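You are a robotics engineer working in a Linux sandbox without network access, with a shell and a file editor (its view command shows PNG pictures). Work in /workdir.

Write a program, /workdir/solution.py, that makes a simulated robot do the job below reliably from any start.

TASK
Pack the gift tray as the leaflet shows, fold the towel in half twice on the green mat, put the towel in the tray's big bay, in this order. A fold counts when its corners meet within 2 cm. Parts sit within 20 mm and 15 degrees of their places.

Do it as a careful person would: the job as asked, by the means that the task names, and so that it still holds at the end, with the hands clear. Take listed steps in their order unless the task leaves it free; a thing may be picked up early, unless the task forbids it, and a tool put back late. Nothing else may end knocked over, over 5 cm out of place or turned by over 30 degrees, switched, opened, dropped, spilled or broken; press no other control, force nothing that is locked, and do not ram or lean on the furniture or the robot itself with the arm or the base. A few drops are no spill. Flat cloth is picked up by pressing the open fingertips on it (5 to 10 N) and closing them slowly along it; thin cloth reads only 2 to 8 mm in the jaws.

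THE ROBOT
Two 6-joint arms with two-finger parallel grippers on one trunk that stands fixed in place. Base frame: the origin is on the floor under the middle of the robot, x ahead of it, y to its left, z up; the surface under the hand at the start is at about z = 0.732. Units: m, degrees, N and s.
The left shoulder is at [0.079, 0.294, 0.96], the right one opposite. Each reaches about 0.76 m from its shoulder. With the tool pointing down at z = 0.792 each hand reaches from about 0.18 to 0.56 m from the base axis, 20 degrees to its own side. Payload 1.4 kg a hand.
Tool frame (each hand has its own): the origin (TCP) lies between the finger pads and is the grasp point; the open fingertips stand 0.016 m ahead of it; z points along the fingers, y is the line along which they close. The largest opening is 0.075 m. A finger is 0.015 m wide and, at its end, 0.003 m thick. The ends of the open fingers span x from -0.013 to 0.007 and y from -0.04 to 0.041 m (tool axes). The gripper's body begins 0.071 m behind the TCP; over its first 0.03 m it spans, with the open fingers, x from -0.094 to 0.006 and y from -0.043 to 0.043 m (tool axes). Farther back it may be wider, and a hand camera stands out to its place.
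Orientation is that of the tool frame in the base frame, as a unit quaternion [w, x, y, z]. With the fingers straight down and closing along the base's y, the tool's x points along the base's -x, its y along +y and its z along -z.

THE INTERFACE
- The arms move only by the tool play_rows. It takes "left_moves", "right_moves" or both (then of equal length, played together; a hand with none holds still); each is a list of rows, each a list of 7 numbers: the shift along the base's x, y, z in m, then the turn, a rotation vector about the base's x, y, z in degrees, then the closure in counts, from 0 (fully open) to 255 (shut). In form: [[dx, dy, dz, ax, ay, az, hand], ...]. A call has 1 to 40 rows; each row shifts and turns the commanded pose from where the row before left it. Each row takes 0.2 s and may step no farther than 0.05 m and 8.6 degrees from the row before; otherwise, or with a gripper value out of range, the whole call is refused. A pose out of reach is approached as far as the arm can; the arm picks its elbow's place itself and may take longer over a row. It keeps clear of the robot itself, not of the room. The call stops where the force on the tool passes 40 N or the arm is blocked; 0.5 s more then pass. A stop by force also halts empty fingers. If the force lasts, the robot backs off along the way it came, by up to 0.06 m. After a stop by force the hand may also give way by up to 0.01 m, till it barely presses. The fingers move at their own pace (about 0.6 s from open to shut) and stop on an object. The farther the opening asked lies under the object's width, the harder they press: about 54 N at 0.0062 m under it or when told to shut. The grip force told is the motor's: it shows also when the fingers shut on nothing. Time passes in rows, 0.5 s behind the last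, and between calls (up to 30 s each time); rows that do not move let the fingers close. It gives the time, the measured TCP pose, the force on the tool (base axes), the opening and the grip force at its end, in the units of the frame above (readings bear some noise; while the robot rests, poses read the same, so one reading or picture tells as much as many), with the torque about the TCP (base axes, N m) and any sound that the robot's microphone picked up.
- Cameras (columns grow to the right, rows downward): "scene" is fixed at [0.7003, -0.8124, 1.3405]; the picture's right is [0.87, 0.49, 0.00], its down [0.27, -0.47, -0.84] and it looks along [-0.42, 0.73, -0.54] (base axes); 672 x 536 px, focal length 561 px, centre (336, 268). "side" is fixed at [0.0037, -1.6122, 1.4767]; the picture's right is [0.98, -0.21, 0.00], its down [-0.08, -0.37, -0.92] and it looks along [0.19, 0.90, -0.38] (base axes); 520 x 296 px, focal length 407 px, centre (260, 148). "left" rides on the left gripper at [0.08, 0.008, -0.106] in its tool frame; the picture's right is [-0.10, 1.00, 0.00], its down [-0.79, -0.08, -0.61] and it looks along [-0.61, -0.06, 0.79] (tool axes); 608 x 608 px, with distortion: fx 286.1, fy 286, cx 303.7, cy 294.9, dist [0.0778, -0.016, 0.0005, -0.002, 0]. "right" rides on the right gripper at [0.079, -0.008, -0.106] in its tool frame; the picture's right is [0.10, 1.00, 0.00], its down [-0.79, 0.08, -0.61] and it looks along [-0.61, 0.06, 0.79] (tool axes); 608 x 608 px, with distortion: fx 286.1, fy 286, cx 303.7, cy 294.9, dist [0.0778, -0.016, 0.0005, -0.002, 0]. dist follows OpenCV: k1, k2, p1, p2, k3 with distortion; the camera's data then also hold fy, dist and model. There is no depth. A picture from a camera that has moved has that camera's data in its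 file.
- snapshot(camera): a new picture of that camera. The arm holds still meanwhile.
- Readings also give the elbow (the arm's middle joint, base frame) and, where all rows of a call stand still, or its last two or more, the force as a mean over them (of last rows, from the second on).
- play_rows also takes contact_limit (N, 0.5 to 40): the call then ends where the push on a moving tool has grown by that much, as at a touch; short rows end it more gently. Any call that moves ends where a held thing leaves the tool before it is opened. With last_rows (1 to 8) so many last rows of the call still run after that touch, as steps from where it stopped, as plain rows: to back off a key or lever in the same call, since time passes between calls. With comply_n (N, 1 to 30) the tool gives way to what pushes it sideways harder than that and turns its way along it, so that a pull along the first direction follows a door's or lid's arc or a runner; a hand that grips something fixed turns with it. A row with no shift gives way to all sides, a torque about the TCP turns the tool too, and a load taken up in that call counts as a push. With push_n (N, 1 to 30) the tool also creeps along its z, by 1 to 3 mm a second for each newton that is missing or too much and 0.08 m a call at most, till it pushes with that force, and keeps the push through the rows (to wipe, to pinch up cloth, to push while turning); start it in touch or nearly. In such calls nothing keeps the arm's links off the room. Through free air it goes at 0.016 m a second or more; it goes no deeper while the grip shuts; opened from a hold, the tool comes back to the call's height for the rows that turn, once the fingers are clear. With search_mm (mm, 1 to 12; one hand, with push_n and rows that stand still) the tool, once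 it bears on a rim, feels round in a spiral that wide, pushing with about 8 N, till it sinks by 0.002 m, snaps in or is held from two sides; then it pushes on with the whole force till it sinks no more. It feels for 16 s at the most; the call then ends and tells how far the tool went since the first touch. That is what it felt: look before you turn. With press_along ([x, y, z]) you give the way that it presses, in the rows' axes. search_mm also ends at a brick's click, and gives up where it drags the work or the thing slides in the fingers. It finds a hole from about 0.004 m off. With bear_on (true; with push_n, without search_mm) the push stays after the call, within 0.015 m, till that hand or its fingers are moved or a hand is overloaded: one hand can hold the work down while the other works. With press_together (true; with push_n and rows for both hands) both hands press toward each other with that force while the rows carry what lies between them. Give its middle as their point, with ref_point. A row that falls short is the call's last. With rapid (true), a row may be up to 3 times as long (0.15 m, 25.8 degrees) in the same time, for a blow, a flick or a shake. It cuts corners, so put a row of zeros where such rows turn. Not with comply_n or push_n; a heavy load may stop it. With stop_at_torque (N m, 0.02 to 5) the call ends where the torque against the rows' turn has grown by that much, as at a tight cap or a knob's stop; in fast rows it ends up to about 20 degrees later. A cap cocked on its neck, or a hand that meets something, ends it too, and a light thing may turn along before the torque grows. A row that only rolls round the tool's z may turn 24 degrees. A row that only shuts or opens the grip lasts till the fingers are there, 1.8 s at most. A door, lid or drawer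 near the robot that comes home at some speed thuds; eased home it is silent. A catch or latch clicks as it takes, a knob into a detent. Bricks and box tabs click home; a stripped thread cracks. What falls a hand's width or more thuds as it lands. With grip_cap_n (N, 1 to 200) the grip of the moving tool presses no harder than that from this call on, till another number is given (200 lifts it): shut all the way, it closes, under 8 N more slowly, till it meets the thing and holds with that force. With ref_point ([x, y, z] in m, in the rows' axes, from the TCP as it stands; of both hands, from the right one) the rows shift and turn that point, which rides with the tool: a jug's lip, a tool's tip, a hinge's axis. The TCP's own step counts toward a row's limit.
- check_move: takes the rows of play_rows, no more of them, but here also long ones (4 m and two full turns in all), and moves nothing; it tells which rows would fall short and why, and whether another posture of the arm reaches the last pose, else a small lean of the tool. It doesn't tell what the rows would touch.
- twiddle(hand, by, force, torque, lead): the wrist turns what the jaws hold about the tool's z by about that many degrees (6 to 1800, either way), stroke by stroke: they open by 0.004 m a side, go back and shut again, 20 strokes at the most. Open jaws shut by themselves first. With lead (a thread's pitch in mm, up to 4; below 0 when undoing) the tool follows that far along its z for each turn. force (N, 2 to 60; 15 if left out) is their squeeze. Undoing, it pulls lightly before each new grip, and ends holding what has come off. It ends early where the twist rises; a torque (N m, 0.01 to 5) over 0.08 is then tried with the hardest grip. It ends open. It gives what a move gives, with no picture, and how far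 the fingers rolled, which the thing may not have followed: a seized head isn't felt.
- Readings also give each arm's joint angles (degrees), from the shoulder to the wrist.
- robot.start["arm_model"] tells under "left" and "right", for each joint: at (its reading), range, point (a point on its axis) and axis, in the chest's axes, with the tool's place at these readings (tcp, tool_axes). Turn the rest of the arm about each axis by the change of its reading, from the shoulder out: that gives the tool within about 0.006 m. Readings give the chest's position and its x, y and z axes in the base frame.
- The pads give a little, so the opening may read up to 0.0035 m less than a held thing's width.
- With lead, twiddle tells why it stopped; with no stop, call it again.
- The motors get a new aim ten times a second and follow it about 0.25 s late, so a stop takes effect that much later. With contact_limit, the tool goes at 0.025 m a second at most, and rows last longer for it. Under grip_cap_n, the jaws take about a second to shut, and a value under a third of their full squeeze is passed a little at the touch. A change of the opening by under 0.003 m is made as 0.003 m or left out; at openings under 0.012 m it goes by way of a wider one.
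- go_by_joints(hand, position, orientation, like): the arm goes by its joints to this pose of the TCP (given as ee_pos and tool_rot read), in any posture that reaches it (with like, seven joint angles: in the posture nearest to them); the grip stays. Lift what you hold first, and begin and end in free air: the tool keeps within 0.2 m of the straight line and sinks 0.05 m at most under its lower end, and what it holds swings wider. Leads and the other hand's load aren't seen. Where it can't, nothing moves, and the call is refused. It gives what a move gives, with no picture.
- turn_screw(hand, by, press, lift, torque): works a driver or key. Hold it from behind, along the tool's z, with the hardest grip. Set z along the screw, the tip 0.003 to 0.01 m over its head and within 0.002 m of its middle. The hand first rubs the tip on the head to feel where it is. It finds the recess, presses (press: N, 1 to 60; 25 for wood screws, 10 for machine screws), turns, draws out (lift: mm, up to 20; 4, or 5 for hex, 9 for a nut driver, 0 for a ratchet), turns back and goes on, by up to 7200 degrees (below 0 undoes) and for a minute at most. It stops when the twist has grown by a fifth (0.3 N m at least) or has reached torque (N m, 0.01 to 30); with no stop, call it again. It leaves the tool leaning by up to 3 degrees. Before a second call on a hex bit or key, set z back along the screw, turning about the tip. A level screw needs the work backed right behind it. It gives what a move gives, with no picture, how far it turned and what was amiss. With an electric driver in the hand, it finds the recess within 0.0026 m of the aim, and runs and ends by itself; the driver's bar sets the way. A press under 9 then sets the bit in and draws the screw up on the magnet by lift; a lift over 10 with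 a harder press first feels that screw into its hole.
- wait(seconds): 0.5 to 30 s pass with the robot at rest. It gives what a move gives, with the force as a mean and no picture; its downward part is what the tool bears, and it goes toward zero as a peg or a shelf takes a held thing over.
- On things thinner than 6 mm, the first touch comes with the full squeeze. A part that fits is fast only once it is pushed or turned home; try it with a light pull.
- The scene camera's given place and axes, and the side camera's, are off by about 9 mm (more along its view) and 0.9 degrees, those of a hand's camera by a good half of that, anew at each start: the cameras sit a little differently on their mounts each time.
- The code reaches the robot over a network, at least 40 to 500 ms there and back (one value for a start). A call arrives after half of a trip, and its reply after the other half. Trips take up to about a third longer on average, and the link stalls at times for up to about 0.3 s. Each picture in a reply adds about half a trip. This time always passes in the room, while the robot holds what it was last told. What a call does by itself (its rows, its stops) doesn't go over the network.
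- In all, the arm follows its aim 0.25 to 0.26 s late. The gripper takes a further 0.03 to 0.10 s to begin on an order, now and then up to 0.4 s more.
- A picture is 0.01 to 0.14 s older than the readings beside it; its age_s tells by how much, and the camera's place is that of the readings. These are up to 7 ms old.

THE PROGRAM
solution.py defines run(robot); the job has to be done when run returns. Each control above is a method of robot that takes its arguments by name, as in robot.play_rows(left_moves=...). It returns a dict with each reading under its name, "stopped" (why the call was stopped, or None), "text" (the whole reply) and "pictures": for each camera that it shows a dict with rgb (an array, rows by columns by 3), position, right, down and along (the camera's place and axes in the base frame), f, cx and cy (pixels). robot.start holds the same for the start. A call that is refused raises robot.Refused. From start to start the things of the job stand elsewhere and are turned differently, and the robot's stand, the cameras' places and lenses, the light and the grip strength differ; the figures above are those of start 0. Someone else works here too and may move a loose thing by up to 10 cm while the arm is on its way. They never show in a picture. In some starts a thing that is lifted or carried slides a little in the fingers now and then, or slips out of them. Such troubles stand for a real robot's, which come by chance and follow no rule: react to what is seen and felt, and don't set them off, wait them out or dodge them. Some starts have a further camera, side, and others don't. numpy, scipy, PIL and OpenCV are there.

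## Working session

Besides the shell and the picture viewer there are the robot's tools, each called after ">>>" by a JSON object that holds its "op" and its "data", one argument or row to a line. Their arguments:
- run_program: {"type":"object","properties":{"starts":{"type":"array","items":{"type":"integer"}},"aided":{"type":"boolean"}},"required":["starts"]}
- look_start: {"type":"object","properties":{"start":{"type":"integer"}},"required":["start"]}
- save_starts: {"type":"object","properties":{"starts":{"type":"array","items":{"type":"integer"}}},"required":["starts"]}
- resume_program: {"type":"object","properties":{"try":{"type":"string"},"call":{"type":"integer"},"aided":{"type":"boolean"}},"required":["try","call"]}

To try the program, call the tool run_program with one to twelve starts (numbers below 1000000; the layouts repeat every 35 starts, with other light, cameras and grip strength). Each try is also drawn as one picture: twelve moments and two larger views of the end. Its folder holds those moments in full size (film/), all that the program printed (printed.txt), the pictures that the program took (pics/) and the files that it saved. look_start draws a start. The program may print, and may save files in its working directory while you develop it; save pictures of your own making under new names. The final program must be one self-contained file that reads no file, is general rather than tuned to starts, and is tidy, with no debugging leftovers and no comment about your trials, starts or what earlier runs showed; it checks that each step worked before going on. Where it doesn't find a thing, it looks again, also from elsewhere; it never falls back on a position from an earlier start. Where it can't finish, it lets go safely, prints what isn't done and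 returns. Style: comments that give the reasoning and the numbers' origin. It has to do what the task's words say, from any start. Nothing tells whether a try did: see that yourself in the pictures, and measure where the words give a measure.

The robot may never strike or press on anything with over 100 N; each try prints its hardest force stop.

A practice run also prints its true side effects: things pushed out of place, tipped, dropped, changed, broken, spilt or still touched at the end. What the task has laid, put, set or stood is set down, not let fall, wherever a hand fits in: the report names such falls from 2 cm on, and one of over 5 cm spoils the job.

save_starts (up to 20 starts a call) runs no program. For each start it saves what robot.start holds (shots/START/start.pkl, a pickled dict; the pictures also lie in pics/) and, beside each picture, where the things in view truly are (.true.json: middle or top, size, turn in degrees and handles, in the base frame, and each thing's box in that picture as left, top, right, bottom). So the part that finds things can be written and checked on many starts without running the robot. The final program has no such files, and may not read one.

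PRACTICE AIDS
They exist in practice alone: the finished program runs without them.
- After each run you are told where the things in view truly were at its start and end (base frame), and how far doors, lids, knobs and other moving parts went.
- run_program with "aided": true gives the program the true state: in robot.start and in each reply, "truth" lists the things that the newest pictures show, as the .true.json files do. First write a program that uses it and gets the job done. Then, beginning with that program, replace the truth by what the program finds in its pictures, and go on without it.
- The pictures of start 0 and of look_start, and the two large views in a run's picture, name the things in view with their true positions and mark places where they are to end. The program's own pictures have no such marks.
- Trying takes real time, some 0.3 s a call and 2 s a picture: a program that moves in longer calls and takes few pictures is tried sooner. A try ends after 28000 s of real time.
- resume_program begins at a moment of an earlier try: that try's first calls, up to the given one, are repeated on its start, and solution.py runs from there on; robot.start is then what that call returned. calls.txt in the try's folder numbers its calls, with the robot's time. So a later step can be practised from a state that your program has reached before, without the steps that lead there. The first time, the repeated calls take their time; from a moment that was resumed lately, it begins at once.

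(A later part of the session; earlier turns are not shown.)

```bash
cd /workdir; cat dev/aid.py dev/truthsight.py dev/e8.py dev/e9.py dev/build.py dev/t_plan.py dev/allplan.sh dev/ld.py dev/ds.py dev/ev.py dev/sub.py
```

```text
# ---- development harness (never part of the final program)
import pickle, time, traceback
np.set_printoptions(linewidth=220,suppress=True,precision=4)
def out(*a):
    with open('out.txt','a') as f: print(*a,file=f)
class Tap:
    """logs calls and keeps pictures"""
    def __init__(s,robot):
        s.robot=robot; s.start=robot.start; s.Refused=robot.Refused; s.log=[]; s.last=robot.start; s.T={}; s.n=0; s.t0=time.time(); s.note(robot.start)
    def note(s,r):
        T=r.get('truth') or []; T=T['things'] if isinstance(T,dict) else T
        for t in T: s.T[t['name']]=t
        return T
    def play_rows(s,**k):
        t=time.time(); r=s.robot.play_rows(**k); s.last=r; s.n+=1
        hs=[h for h in HANDS if h+'_moves' in k]
        out('#%d t%.1f (%.0f+%.1f)'%(s.n,r['t'],t-s.t0,time.time()-t),len(k[hs[0]+'_moves']),{a:b for a,b in k.items() if 'moves' not in a} or '',*[x for h in hs for x in (h[0],r[h+'_ee_pos'],np.delete(r[h+'_joint angles'],2).round().astype(int),'F',r[h+'_contact_force'],'w',r[h+'_gripper_width'],r[h+'_grasp_force'])],r['stopped'] or '', [l for l in r['text'].split('\n') if 'sound' in l.lower() or 'heard' in l.lower()] or '')
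        return r
    def snapshot(s,camera):
        t=time.time(); r=s.robot.snapshot(camera=camera); s.n+=1; T=s.note(r)
        s.log.append(dict(n=s.n,cam=camera,pic=dict(r['pictures'][camera]),truth=T,read={k:v for k,v in s.last.items() if k not in('pictures','truth','text')}))
        out('#%d snap'%s.n,camera,'idx',len(s.log)-1,'(%.1f)'%(time.time()-t))
        return r
    def save(s,**extra):
        pickle.dump(dict(log=s.log,T=s.T,**extra),open('log.pkl','wb'))
_pic=Arms.picture
def _picture(self,hand):
    v=_pic(self,hand); self.robot.log[-1].update(joints=v.joints,slack=v.slack,opening=v.opening,view=None); return v
Arms.picture=_picture
def gauge(arms,T):
    m=T['green mat']; return arms.calibration.mat@inverse(flat_pose(*m['top'][:2],MAT_Z,wrap(m['yaw']+90,180)))
NAMES=['blue left-foot slide','blue right-foot slide','soap bar','nail brush','bubble bath']
def run(robot):
    tap=Tap(robot); arms=Arms(tap)
    try: arms=experiment(tap,arms) or arms
    except Exception: out(traceback.format_exc()); print(traceback.format_exc()[-1200:])
    tap.save(state=arms.calibration.state,cov=arms.calibration.covariance,gains=arms.gains)
def checkpoint(tap,obj):
    class P(pickle.Pickler):
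        def persistent_id(s,o):
            if o is tap: return 'tap'
            if isinstance(o,type) and o.__name__ in globals() and globals()[o.__name__] is o: return 'cls:'+o.__name__
    with open('ck_%d.pkl'%tap.n,'wb') as f: P(f).dump((obj,tap.T))
    out('CHECKPOINT',tap.n)
def restore(tap,run,n):
    class U(pickle.Unpickler):
        def persistent_load(s,p): return tap if p=='tap' else globals()[p[4:]]
    obj,T=U(open(f'/workdir/runs/{run}/ck_{n}.pkl','rb')).load(); tap.T={**T,**tap.T}; tap.n=n; return obj
def true_pose(tap,arms,part,like=None):
    n=NAMES[['left slide','right slide','soap','brush','bottle'].index(part.name)]; t=tap.T[n]
    F=gauge(arms,tap.T)@flat_pose(*t['centre'][:2],t['foot_top_z'][0],t['yaw']+(90 if 'slide' in n else 0))
    if like is not None:
        F=min((F@flat_pose(0,0,0,u-part.turns[0]) for u in (part.turns if len(part.turns)<4 else range(360))),key=lambda f:gap(f,like)[1])
    return F,t
def brief(t): return {k:v for k,v in t.items() if k not in('name','box','handles','kind')}
def _recheck(self,part,views):
    tap=self.arms.robot; F,t=true_pose(tap,self.arms,part,part.pose); d=inverse(part.pose)@F
    out('RECHECK',part.name,(d[:3,3]*1e3).round(1),round(yaw_of(d),1),brief(t)); tap.log[-1].update(part=part.name,kind='rest',prior=part.pose,state=self.arms.calibration.state.copy())
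    part.pose=F; return True
def _in_hand(self,part,held,view):
    tap=self.arms.robot; P=view.tool@held; F,t=true_pose(tap,self.arms,part,P); d=inverse(P)@F
    out('INHAND',part.name,(d[:3,3]*1e3).round(1),round(yaw_of(d),1),'w',view.opening,brief(t)); tap.log[-1].update(part=part.name,kind='held',prior=P,state=self.arms.calibration.state.copy())
    return held
Scene.recheck=_recheck; Scene.in_hand=_in_hand
_nm=Scene.next_move
def _next(self,part):
    t=time.time(); pl=_nm(self,part)
    if pl:
        g=part.grips[pl.grip]; T=part.pose@g
        out('PLAN',part.name,pl.hand,'c%.1f'%pl.cost,'tilt%d'%np.degrees(np.arcsin(-T[2,0])),'pin',((g[:3,3]+g[:3,:3]@PINCH)*1e3).round(),'hd%d'%np.degrees(np.arctan2(-g[0,1],g[1,1])),'w%d o%d'%(part.width(pl.grip)*1e3,pl.opening*1e3),'goal',pl.goal[:3,3].round(3),round(yaw_of(pl.goal)),'%.1fs'%(time.time()-t))
    return pl
Scene.next_move=_next
def _search(self,part):
    tap=self.arms.robot; hand=min(HANDS,key=lambda h:np.linalg.norm(self.arms.tool(h)[:3,3]-part.hint)); self.arms.grip([hand],OPEN,rows=2)
    self.look(hand); tap.snapshot('scene'); F,t=true_pose(tap,self.arms,part); out('SEARCH',part.name,part.hint,brief(t)); tap.log[-2].update(part=part.name,kind='lost'); part.pose=F
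    if t['tilt']>20: raise Trouble('toppled '+part.name)
Scene.search=_search
def experiment(tap,arms):
    views=survey(arms); sc=Scene(arms)
    for p in sc.parts: p.pose=true_pose(tap,arms,p)[0]
    sc.surroundings=find_surroundings(views,arms.calibration)
    for p in sc.parts:
        try: pack(sc,p)
        except Trouble as e: out('TROUBLE',e); print(e)
        except Exception: out(traceback.format_exc()); print(traceback.format_exc()[-500:]); break
    for h in HANDS: sc.go(h,PARKED[h])
    tap.snapshot('scene')
    for p in sc.parts:
        F=inverse(arms.calibration.tray)@true_pose(tap,arms,p)[0]; print(p.name,((F[:2,3]-p.place)*1e3).round(),round(yaw_of(F)),end='; ')
def experiment(tap,arms):
    arms.follow({"right": joint_line(arms.joints["right"], PARKED["right"])})
    for J,pace in (((10,66,38,39,92,0),1.0),((10,69,29,49,70,-30),1.0),((10,66,38,39,92,0),.5),((10,60,48,35,92,0),1.0)):
        J=np.array(J,float); J[1]-=6
        arms.follow({"left": joint_line(arms.joints["left"], PARKED["left"])})
        arms.follow({'left':joint_line(arms.joints['left'],J)},pace=pace); out('GOAL',arm_chain('left',J)[0][:3,3],J)
        for k in range(4):
            v=arms.picture('left'); p=tap.log[-1]['pic']; out('  cam',p['position'],p['age_s'],'pred',carry(arm_chain('left',arms.joints['left'])[0],nominal_mount('left')[:3,3]))
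            if k: 
                r=tap.robot.wait(seconds=0.5); arms.read(r); out('  wait',r['t'],r['left_ee_pos'],r['left_joint angles'],r['left_contact_force'])
import glob,sys
def source(upto='z'):
    return ''.join(open(f).read() for f in sorted(glob.glob('/workdir/src/[a-z]_*.py')) if f.split('/')[-1][0]<=upto)
def load(upto='z'):
    import types; m=types.ModuleType('sol'); sys.modules['sol']=m; open('/workdir/dev/_sol.py','w').write(source(upto)); exec(compile(source(upto),'/workdir/dev/_sol.py','exec'),m.__dict__); return m
if __name__=='__main__':
    s=source()
    for f in sys.argv[1:]: s+='\n'+open('/workdir/dev/'+f).read()
    open('/workdir/solution.py','w').write(s)
from ld import *
import json,glob,sys
def truth(s):
    T={}
    for k in (s,s+35):
        for f in glob.glob(f'../shots/{k}/pics/*.true.json'):
            for t in json.load(open(f))['things']: T[t['name']]=t
    return T
def setup(s):
    T=truth(s); arms=Arms(FakeRobot(pickle.load(open(f'../shots/{s}/start.pkl','rb')))); m=T['green mat']['top']; c=arms.calibration
    c.state[48:]=[m[0]*1e3,m[1]*1e3,0,m[0]*1e3,m[1]*1e3-425,0]; sc=Scene(arms)
    L=T.get('leaflet',dict(centre=[m[0]+.33,m[1]-.15],yaw=-90))
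    sc.surroundings=[carry(flat_pose(*L['centre'][:2],TABLE_Z,L['yaw']+90),LEAFLET),carry(c.mat,box_corners((-.6,.495,0),(.7,.9,1))),carry(c.tray,NEIGHBOURS)]
    for p,n in zip(sc.parts,NAMES): t=T[n]; p.pose=flat_pose(*t['centre'][:2],t['foot_top_z'][0],t['yaw']+(90 if 'slide' in n else 0))
    return sc
def desc(p,pl):
    g=p.grips[pl.grip]; tilt=np.degrees(np.arcsin(-(p.pose@g)[2,0])); pin=(g[:3,3]+g[:3,:3]@PINCH)*1e3
    return '%s c%.1f t%d h%d pin(%d,%d,%d) w%d o%d%s'%(pl.hand[0],pl.cost,tilt,round(np.degrees(np.arctan2(-g[0,1],g[1,1]))),*pin.round(),p.width(pl.grip)*1e3,pl.opening*1e3,' SKEW' if p.holds[pl.grip]!=pl.grip else '')
def why(sc,p):
    P=Planner(sc,p); st=P.strain('left',p.pose[None],p.grips)[0]; gs=np.flatnonzero(np.isfinite(st)); n=[]
    for sp in (Space([]),Space(sc.surroundings+ROBOT_SOLIDS),P.space): P.space=sp; n.append(sum(bool(P.approach('left',g)) for g in gs))
    return f'({p.pose[0,3]:.3f},{p.pose[1,3]:.3f},{yaw_of(p.pose):.0f}) r={np.linalg.norm(p.pose[:2,3]-ARM_BASE["left"][:2]):.3f} ik {len(gs)} table/walls/all {n}'
if __name__=='__main__':
  for s in map(int,sys.argv[1:]):
    sc=setup(s); t=time.time(); L=[]
    for p in sc.parts:
        txt=p.name[:7]+':'; home=Planner(sc,p).places()[0][0]
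        for k in range(3):
            pl=Planner(sc,p).next_move()
            if pl is None: txt+=' NONE!!! '+why(sc,p); break
            txt+=' '+desc(p,pl); p.pose=pl.goal
            if sc.in_tray(pl.goal):
                if np.linalg.norm(pl.goal[:3,3]-home[:3,3])>.001: txt+=' LEEWAY'+str(((pl.goal[:3,3]-home[:3,3])*1e3).round())+str(round(yaw_of(pl.goal)))
                break
            txt+=' ->(%.2f,%.2f,%d)'%(*pl.goal[:2,3],yaw_of(pl.goal))
        p.pose=home; L.append(txt)
        if p.name=='brush': p.pose=shifted(p.pose,(0,.007,0))
    print(s,'%.0fs'%(time.time()-t),'\n   '.join(L),flush=True)
(python3 t_plan.py $(seq 0 17) > /tmp/a.txt &  python3 t_plan.py $(seq 18 34) > /tmp/b.txt; wait); cat /tmp/a.txt /tmp/b.txt | awk '/^[0-9]/{s=$1} /NONE|LEEWAY|SKEW|h-*90 pin.18|c1[7-9]\.|c[2-9][0-9]\./{print s, $0}'
import os; os.environ['OMP_NUM_THREADS']='1'
import build,pickle,time; build.load('y'); from sol import *
np.set_printoptions(linewidth=220,suppress=True,precision=4)
class FakeRobot:
    def __init__(s,start): s.start=start
def load(run):
    d=pickle.load(open(f'/workdir/runs/{run}/log.pkl','rb')); arms=Arms(FakeRobot(d['log'][0]['read']))
    arms.calibration.state=d['state']; arms.calibration.covariance=d['cov']; arms.gains=d['gains']; V=[]
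    for e in d['log']:
        if e['cam'] in HANDS: v=arms.prepare(View(e['pic'],e['cam'],e['joints'],e['slack'],e['opening']))
        else: v=View(e['pic']); v.classify(np.ones(3))
        v.e=e; V.append(v)
    m=d['T'].get('green mat'); G=arms.calibration.mat@inverse(flat_pose(*m['top'][:2],MAT_Z,wrap(m['yaw']+90,180))) if m else None
    return arms,V,d,G
NAMES=['blue left-foot slide','blue right-foot slide','soap bar','nail brush','bubble bath']
def crop(v,c,size,out=300,img=None):
    u=v.project(np.array([c]))[0]; z=((c-v.camera[:3,3])@v.camera[:3,2]); k=out/(size*286/z*(1+.5*np.sum(((u-v.centre)/286)**2)))
    M=np.array([[k,0,out/2-k*u[0]],[0,k,out/2-k*u[1]]]); return cv2.warpAffine(v.rgb if img is None else img,M,(out,out),flags=cv2.INTER_CUBIC),M
def sheet(ims,cols,name='m'):
    ims=list(ims); ims+=[np.zeros_like(ims[0])]*(-len(ims)%cols)
    cv2.imwrite(f'/workdir/pics/{name}.png',np.vstack([np.hstack(ims[i:i+cols]) for i in range(0,len(ims),cols)])[:,:,::-1])
from ld import *
import glob
RUNS=sorted(f.split('/')[-1][:-4] for f in glob.glob('/workdir/data/*.pkl'))
class Run:
    def __init__(s,run):
        s.name=run; d=pickle.load(open(f'/workdir/data/{run}.pkl','rb')); s.R=d['R']; s.arms=Arms(FakeRobot(d['read'])); s.arms.gains=d['gains']; s.arms.calibration.covariance=d['cov']
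        s.scene=Scene(s.arms); s.scene.surroundings=d['sur']; s.parts={p.name:p for p in s.scene.parts}
    def survey(s):
        V=[s.view(k) for k in range(15)]; s.scene.stripes=find_stripes(V,s.arms.calibration); return V
    def view(s,k):
        r=s.R[k]; s.arms.calibration.state=r['state'].copy(); v=s.arms.prepare(View(r['pic'],r['hand'],r['joints'],r['slack'],r['opening'])); v.camera,v.tool,v.r=r['camera'],r['tool'],r; return v
    def truth(s,k):
        for n,(F,_,_) in s.R[k]['P'].items(): s.parts[n].pose=F
def err(part,F,T):
    """error of F against truth T: base-frame shift of the middle (mm), yaw, tilt"""
    if len(part.turns)>1: T=min((T@flat_pose(0,0,0,u) for u in ((0,180) if len(part.turns)==2 else range(0,360,2))),key=lambda f:gap(f,F)[1])
    return np.r_[(carry(F,part.middle)-carry(T,part.middle))*1e3,yaw_of(inverse(T)@F) if len(part.turns)<3 else 0,np.degrees(np.arccos(np.clip(F[2,2],-1,1)))]
import sys,re,glob
for f in sorted(glob.glob(f'/workdir/runs/{sys.argv[1]}_*/out.txt')):
    print(f.split('/')[-2]); n=''
    for l in open(f):
        if l[0]=='#': n=l.split()[0]
        m=re.match(r'(RECHECK|INHAND) ([a-z ]+) \[(.*?)\] (\S+)',l)
        if m:
            v=[float(x) for x in m[3].split()]; t=int(re.search(r"'tilt': (\d+)",l)[1])
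            if max(map(abs,v))>6 or abs(float(m[4]))>4 or t>4: print('  ',n,m[1],m[2],v,m[4],'tilt',t)
        elif 'stopped' in l or l.startswith(('SEARCH','TROUBLE','Trace')): print('  ',l.strip()[:200])
def sub(f,*pairs):
    f='/workdir/'+f; s=open(f).read()
    for a,b in zip(pairs[::2],pairs[1::2]):
        assert s.count(a)==1,(f,a,s.count(a)); s=s.replace(a,b)
    open(f,'w').write(s)
```

```bash
cd /workdir; cat dev/tw.py dev/e6.py; ls runs | tail -30; cat dev/t_rest.py dev/t_rest2.py dev/t_find.py dev/t_held.py
```

```text
def corners(tap,arms,label='',cam='scene'):
    tap.snapshot(camera=cam); t=tap.T['towel']; G=gauge(arms,tap.T)
    m=np.array(tap.T['green mat']['top'])
    c=np.array(t.get('own_corners') or t['corners'])
    out('TOWEL',label,((c-m)*1e3).round().astype(int).tolist(),{k:v for k,v in t.items() if k not in('own_corners','name','box','boxes','kind')} if label=='0' else '')
    return carry(G,c)
def tip_pose(p,heading,tilt,bank=0):
    R=tool_axes(heading,tilt,bank); return pose(np.array(p)-R@[0.003 if tilt>3 else -.003 if tilt<-3 else 0,0,FINGERTIP_Z],R)
def edge_tool(edge,outward,skew,tilt,opening,outside=.006,facing=1,bank=4):
    """outer fingertip `outside` beyond the edge point; closing line = outward turned by skew"""
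    d=rot_z(skew)@outward; heading=math.degrees(math.atan2(d[1],d[0]))+90*facing
    p=np.array(edge)+d*(outside-opening/2); p[2]=MAT_Z+.001+opening/2*math.sin(math.radians(bank))
    return tip_pose(p,heading,tilt,bank*facing)
def pinch(arms,tools,opening,space,force=7,away=None):
    for h,t in tools.items(): arms.travel(h,arms.reach(h,[shifted(t,.04*UP)])[0],space,opening)
    for h in tools: arms.picture(h)
    arms.move({h:[shifted(t,.008*UP)] for h,t in tools.items()},pace=.3)
    arms.move({h:[t] for h,t in tools.items()},pace=.3)
    if 0: out('  miss',h,((arms.tool(h)-tools[h])[:3,3]*1e3).round(1))
    arms.grip(list(tools),opening,rows=5,push_n=force)
    for k in range(3):
        if not arms.grip(list(tools),0,rows=max(2,round(max(arms.opening[h] for h in tools)/.004)),**({'push_n':force} if k else {})): break
        for h in tools: arms.asked_opening[h]=arms.opening[h]
    arms.grip(list(tools),0,rows=2)
    arms.move({h:[shifted(arms.tool(h),.02*UP)] for h in tools},pace=.3)
    out('  widths',[arms.opening[h] for h in tools])
def ok(arms,h,t,sp,op,room=4,up=.04):
    q=arms.reach(h,[t,shifted(t,up*UP)],room)
    return q is not None and arms.headroom(h,arms.reach(h,[shifted(t,.008*UP)],0)[0],sp,.004,op)>0
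def hop(a,b,height,n=24,lo=0,hi=1):
    L=np.linalg.norm((b-a)[:2,3])
    return [shifted(blend(a,b,s),min(height,s*L*1.2,(1-s)*L*.9)*UP) for s in np.linspace(0,1,n+1)[1:] if lo<s<=hi+1e-9]
def fold1(tap,arms,sp,op=.026,inset=.03):
    c=corners(tap,arms,'flat'); # near-right, far-right, far-left, near-left
    ex=unit((c[1]-c[0])*(1,1,0)); ey=rot_z(90)@ex; T={}; S={}
    for h,far in (('right',c[1]),('left',c[2])):
        m=MIRROR[h]
        for cost,skew,tilt in sorted((s+t*1.2,s,t) for s in range(0,50,5) for t in range(8,37,4)):
            t=edge_tool(far+m*inset*ey,ex,-m*skew,tilt,op,outside=.007,facing=m,bank=7)
            if ok(arms,h,t,sp,op): break
        T[h]=t; S[h]=skew; out(h,'skew',skew,'tilt',tilt)
    pinch(arms,T,op,sp)
    c=corners(tap,arms,'pinched'); arms.picture('left'); arms.picture('right')
    A={h:arms.tool(h) for h in HANDS}; B={}; a=math.degrees(math.atan2(ex[1],ex[0]))
    for h,near in (('right',c[0]),('left',c[3])):
        m=MIRROR[h]
        for cost,turn,bank,tilt in sorted((abs(u-S[h])+abs(b-15)+abs(t-8),u,b,t) for u in range(-10,50,5) for b in range(-10,25,5) for t in (0,8,16,24)):
            t=tip_pose(near+.008*ex+(m*inset-.005)*ey+.010*UP,a+m*(90+turn),tilt,-m*bank)
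            if ok(arms,h,t,sp,.03): break
        B[h]=t; out(h,'turn',turn,'bank',bank,'tilt',tilt)
    for lo,hi in ((0,.5),(.5,.75),(.75,1)):
        arms.move({h:hop(A[h],B[h],.055,24,lo,hi) for h in HANDS},pace=.4); corners(tap,arms,str(hi))
        if hi>=.75: arms.picture('left'); arms.picture('right')
    arms.grip(HANDS,.045,rows=4)
    arms.move({h:[shifted(arms.tool(h),(0,0,.08))] for h in HANDS},pace=.4)
    arms.picture('left'); arms.picture('right')
    for h in HANDS: arms.travel(h,PARKED[h],sp)
    return corners(tap,arms,'fold1')
def fold2(tap,arms,sp,c,op=.046,inset=.04):
    ends={'right':(c[0]+c[1])/2,'left':(c[2]+c[3])/2}; best=None
    for h,o in (('left','right'),):
        outw=unit((ends[h]-ends[o])*(1,1,0)); m=MIRROR[h]; ex=rot_z(90*m)@outw; a=math.degrees(math.atan2(ex[1],ex[0]))
        for tilt in sorted(range(-24,45,4),key=lambda t:abs(t-7)):
            t=edge_tool(ends[h]+inset*ex,outw,0,tilt,op,outside=.008,facing=m,bank=8)
            if ok(arms,h,t,sp,op): break
        else: continue
        for cost,t2,bank,turn in sorted((abs(t2-tilt)+abs(b-15)+abs(u)*2,t2,b,u) for t2 in range(-24,45,4) for b in range(-40,25,5) for u in (0,10,20)):
            e=tip_pose(ends[o]+inset*ex+(op-.016)*outw+.016*UP,a+m*turn,t2,-m*bank)
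            if ok(arms,h,e,sp,.03,up=.06): break
        else: continue
        out('fold2 option',h,tilt,t2,bank,turn,cost)
        if best is None or cost+tilt<best[0]: best=(cost+tilt,h,t,e,outw)
    _,h,t,e,outw=best; k=(2,3) if h=='right' else (0,1)
    pinch(arms,{h:t},op,sp); c2=corners(tap,arms,'pinched2'); arms.picture(h); A=arms.tool(h); e=shifted(e,(c2-c)[list(k)].mean(0)*(1,1,0))
    for lo,hi in ((0,.5),(.5,.75),(.75,1)):
        arms.move({h:hop(A,e,.08,24,lo,hi)},pace=.4); corners(tap,arms,str(hi))
        if hi>=.75: arms.picture(h)
    arms.grip([h],.055,rows=4)
    arms.move({h:[shifted(arms.tool(h),(0,0,.06))]},pace=.4); arms.picture(h)
    arms.travel(h,PARKED[h],sp)
    return corners(tap,arms,'fold2'),outw


def stow(tap,arms,sp,c,outw,inset):
    h='right'; P0=c.mean(0); d=-outw; ex=rot_z(90)@d; P0=P0+d*((c-P0)@d).max(); op=.066; L=.195; edge=P0+inset*ex
    for tilt in sorted(range(-24,45,4),key=lambda t:abs(t-7)):
        t=edge_tool(edge,d,0,tilt,op,outside=.008,facing=1,bank=11)
        if ok(arms,h,t,sp,op): break
    out('stow inset',inset,'tilt',tilt)
    pinch(arms,{h:t},op,sp); corners(tap,arms,'pinched3'); arms.picture(h); A=arms.tool(h)
    hd=math.degrees(math.atan2(d[1],d[0]))+90; tray=arms.calibration.tray; hd2=yaw_of(tray)+90
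    def best(p,hd):
        for cost,ti,b in sorted((abs(t-5)+abs(b),t,b) for t in range(-20,50,5) for b in range(-45,46,5)):
            t=tip_pose(p,hd,ti,b)
            if arms.reach(h,[t],4) is not None: out('  pose',ti,b); return t
    free=.155; z=free+.05; y=.09-.067+inset
    U=best(np.r_[(edge-d*.13)[:2],MAT_Z+z],hd); W=best(carry(tray,(-.075,y,z)),hd2)
    D=best(carry(tray,(-.075,y,free)),hd2); E=best(carry(tray,(.06,y,.03)),hd2)
    arms.move({h:pose_line(A,U)[1:]},pace=.4); corners(tap,arms,'up'); arms.picture(h)
    arms.follow({h:joint_line(arms.joints[h],arms.reach(h,[W])[0])},pace=.4); corners(tap,arms,'over')
    arms.move({h:[D]},pace=.3); corners(tap,arms,'touch')
    arms.move({h:[E]},pace=.3); corners(tap,arms,'down'); arms.picture(h)
    arms.grip([h],.075,rows=4); arms.move({h:[shifted(arms.tool(h),(0,0,.08))]},pace=.4); arms.picture(h)
    arms.travel(h,arms.reach(h,[pose(carry(tray,(0,.09,.16)),tool_axes(0,15))])[0],sp); arms.picture(h)
    return corners(tap,arms,'stowed')
def experiment(tap,arms):
    views=survey(arms); sc=Scene(arms); ground=sc.ground=map_ground(views,arms.calibration,sc.solids()); sp=sc.space()
    corners(tap,arms); checkpoint(tap,(arms,ground))
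    c=fold1(tap,arms,sp); checkpoint(tap,(arms,ground))
    c,outw=fold2(tap,arms,sp,c); checkpoint(tap,(arms,ground))
    m=tap.T['green mat']['top']; V={(345,-65):0,(495,-15):0,(395,135):1,(445,-65):1,(345,135):0,(395,-15):1}[round(m[0]*1e3),round(m[1]*1e3)]
    stow(tap,arms,sp,c,outw,(.042,.058)[V])
    return arms
014_start12
014_start18
014_start21
014_start3
014_start6
015_start0
016_start0
016_start12
016_start18
016_start21
016_start3
016_start6
017_start0
017_start12
017_start18
017_start21
018_start0
018_start10
018_start18
018_start24
019_start18
020_start1
020_start11
020_start2
020_start4
020_start5
020_start7
020_start8
020_start9
021_start7
from ds import *
import sys
rng=np.random.default_rng(0); rows=[]
for run in RUNS[int(sys.argv[1])::2]:
    if run=='018_start0': continue
    D=Run(run); D.survey(); sc=D.scene
    for k,r in enumerate(D.R):
        if r['kind']!='rest' or r['joints'][2]<45 or r['P'][r['part']][1]>2: continue
        v=D.view(k); D.truth(k); p=D.parts[r['part']]; T=p.pose; t=time.time()
        F=sc.rested(p,T@flat_pose(*rng.normal(0,.003,2),0,rng.normal(0,3)))
        m=sc.match(p,F,[v],sc.backdrop(p)); e=err(p,m.pose,T)
        d=unit((T[:3,3]-v.camera[:3,3])*(1,1,0)); where='tray' if sc.in_tray(T) else 'towel' if T[2,3]>.734 else 'table'
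        rows.append((run,k,p.name,where,e[:3]@d,e[:3]@np.cross(UP,d),e[3],m.quality,m.seen,time.time()-t,np.linalg.norm(T[:3,3]-v.camera[:3,3])))
pickle.dump(rows,open(f'/tmp/rest{sys.argv[1]}.pkl','wb'))
import pickle,numpy as np
np.set_printoptions(linewidth=200,suppress=True,precision=2)
R=sum((pickle.load(open(f'/tmp/rest{k}.pkl','rb')) for k in (0,1)),[])
for n in ['left slide','right slide','soap','brush','bottle']:
    for w in ('table','towel','tray'):
        S=[r for r in R if r[2]==n and r[3]==w]
        if not S: continue
        A=np.array([r[4:] for r in S]); print('%-11s %-5s n%d mean'%(n,w,len(S)),A[:,:3].mean(0),'sd',A[:,:3].std(0),'q',np.percentile(A[:,3],[0,10,50]),'seen',np.percentile(A[:,4],[0,50]),'prior',A[:,6:].mean(0),A[:,6:].std(0),'bad',['%s:%d'%(r[0],r[1]) for r in S if np.hypot(r[4],r[5])>4 or abs(r[6])>4][:5])
from ds import *
import sys
for run in RUNS[int(sys.argv[1])::2]:
    D=Run(run); V=D.survey(); sc=D.scene; t=time.time(); P=D.R[14]['P']; c=carry(D.arms.calibration.mat,(.08,.28,0)); o=[]
    L,R,soap,brush,bottle=sc.parts
    for p in (L,R,bottle,brush,soap):
        m=sc.find(p,V,c,.28); p.pose=m.pose
        if p in(L,R):
            n=min(('left slide','right slide'),key=lambda n:gap(P[n][0],m.pose)[0]); keep=p.pose; p.pose=None
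            near=sorted(V,key=lambda v:-v.shows(carry(keep,p.middle)))[:4]; B=sc.backdrop(p); ms=[sc.match(q,keep,near,B) for q in (L,R)]; p.pose=keep
            mm=ms[n[0]=='r']; o.append('%s %s q%.2f LR%+.0f'%(n[0],err(p,mm.pose,P[n][0])[[0,1,3]].round(),mm.quality,(ms[0].score-ms[1].score)*1e6))
        else: o.append('%s %s q%.2f'%(p.name[:2],err(p,m.pose,P[p.name][0])[[0,1,3]].round(),m.quality))
    print(run,*o,'%.0fs'%(time.time()-t),flush=True)
from ds import *
from t_show import draw
import sys
rng=np.random.default_rng(0); rows=[]; ims=[]
for run in RUNS[int(sys.argv[1])::2]:
    if run=='018_start0': continue
    D=Run(run); D.survey(); sc=D.scene
    for k,r in enumerate(D.R):
        if r['kind']!='held' or r['opening']<.01: continue
        v=D.view(k); D.truth(k); p=D.parts[r['part']]; F,tilt,cz=r['P'][p.name]; t=time.time()
        held=inverse(v.tool)@r['prior']; held=pose(rng.normal(0,.003,3)*(1,0,1),rot_y(rng.normal(0,2)))@held
        sq=v.opening/.061 if p.soft else 1
        m=sc.in_jaws(p,held,sq,v); P=v.tool@m.pose; W=carry(P,p.corners); e=((W.min(0)+W.max(0))/2-np.r_[F[:2,3],cz])*1e3
        e0=(carry(r['prior'],p.middle)-np.r_[F[:2,3],cz])*1e3
        if not p.soft or 1: e=(carry(P,p.middle)-np.r_[F[:2,3],cz])*1e3
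        d=unit(np.cross(v.tool[:3,1],UP)); where='tray' if sc.in_tray(F) else 'towel' if abs(carry(inverse(D.arms.calibration.mat),F[:3,3])[1])<.2 else 'table'
        rows.append((run,k,p.name,where,e@d,e[2]-e0[2]*0+2,np.degrees(np.arccos(min(1,P[2,2])))-tilt,m.quality,m.seen,time.time()-t,e0@d,e0[2]))
pickle.dump(rows,open(f'/tmp/rest{sys.argv[1]}.pkl','wb'))
```

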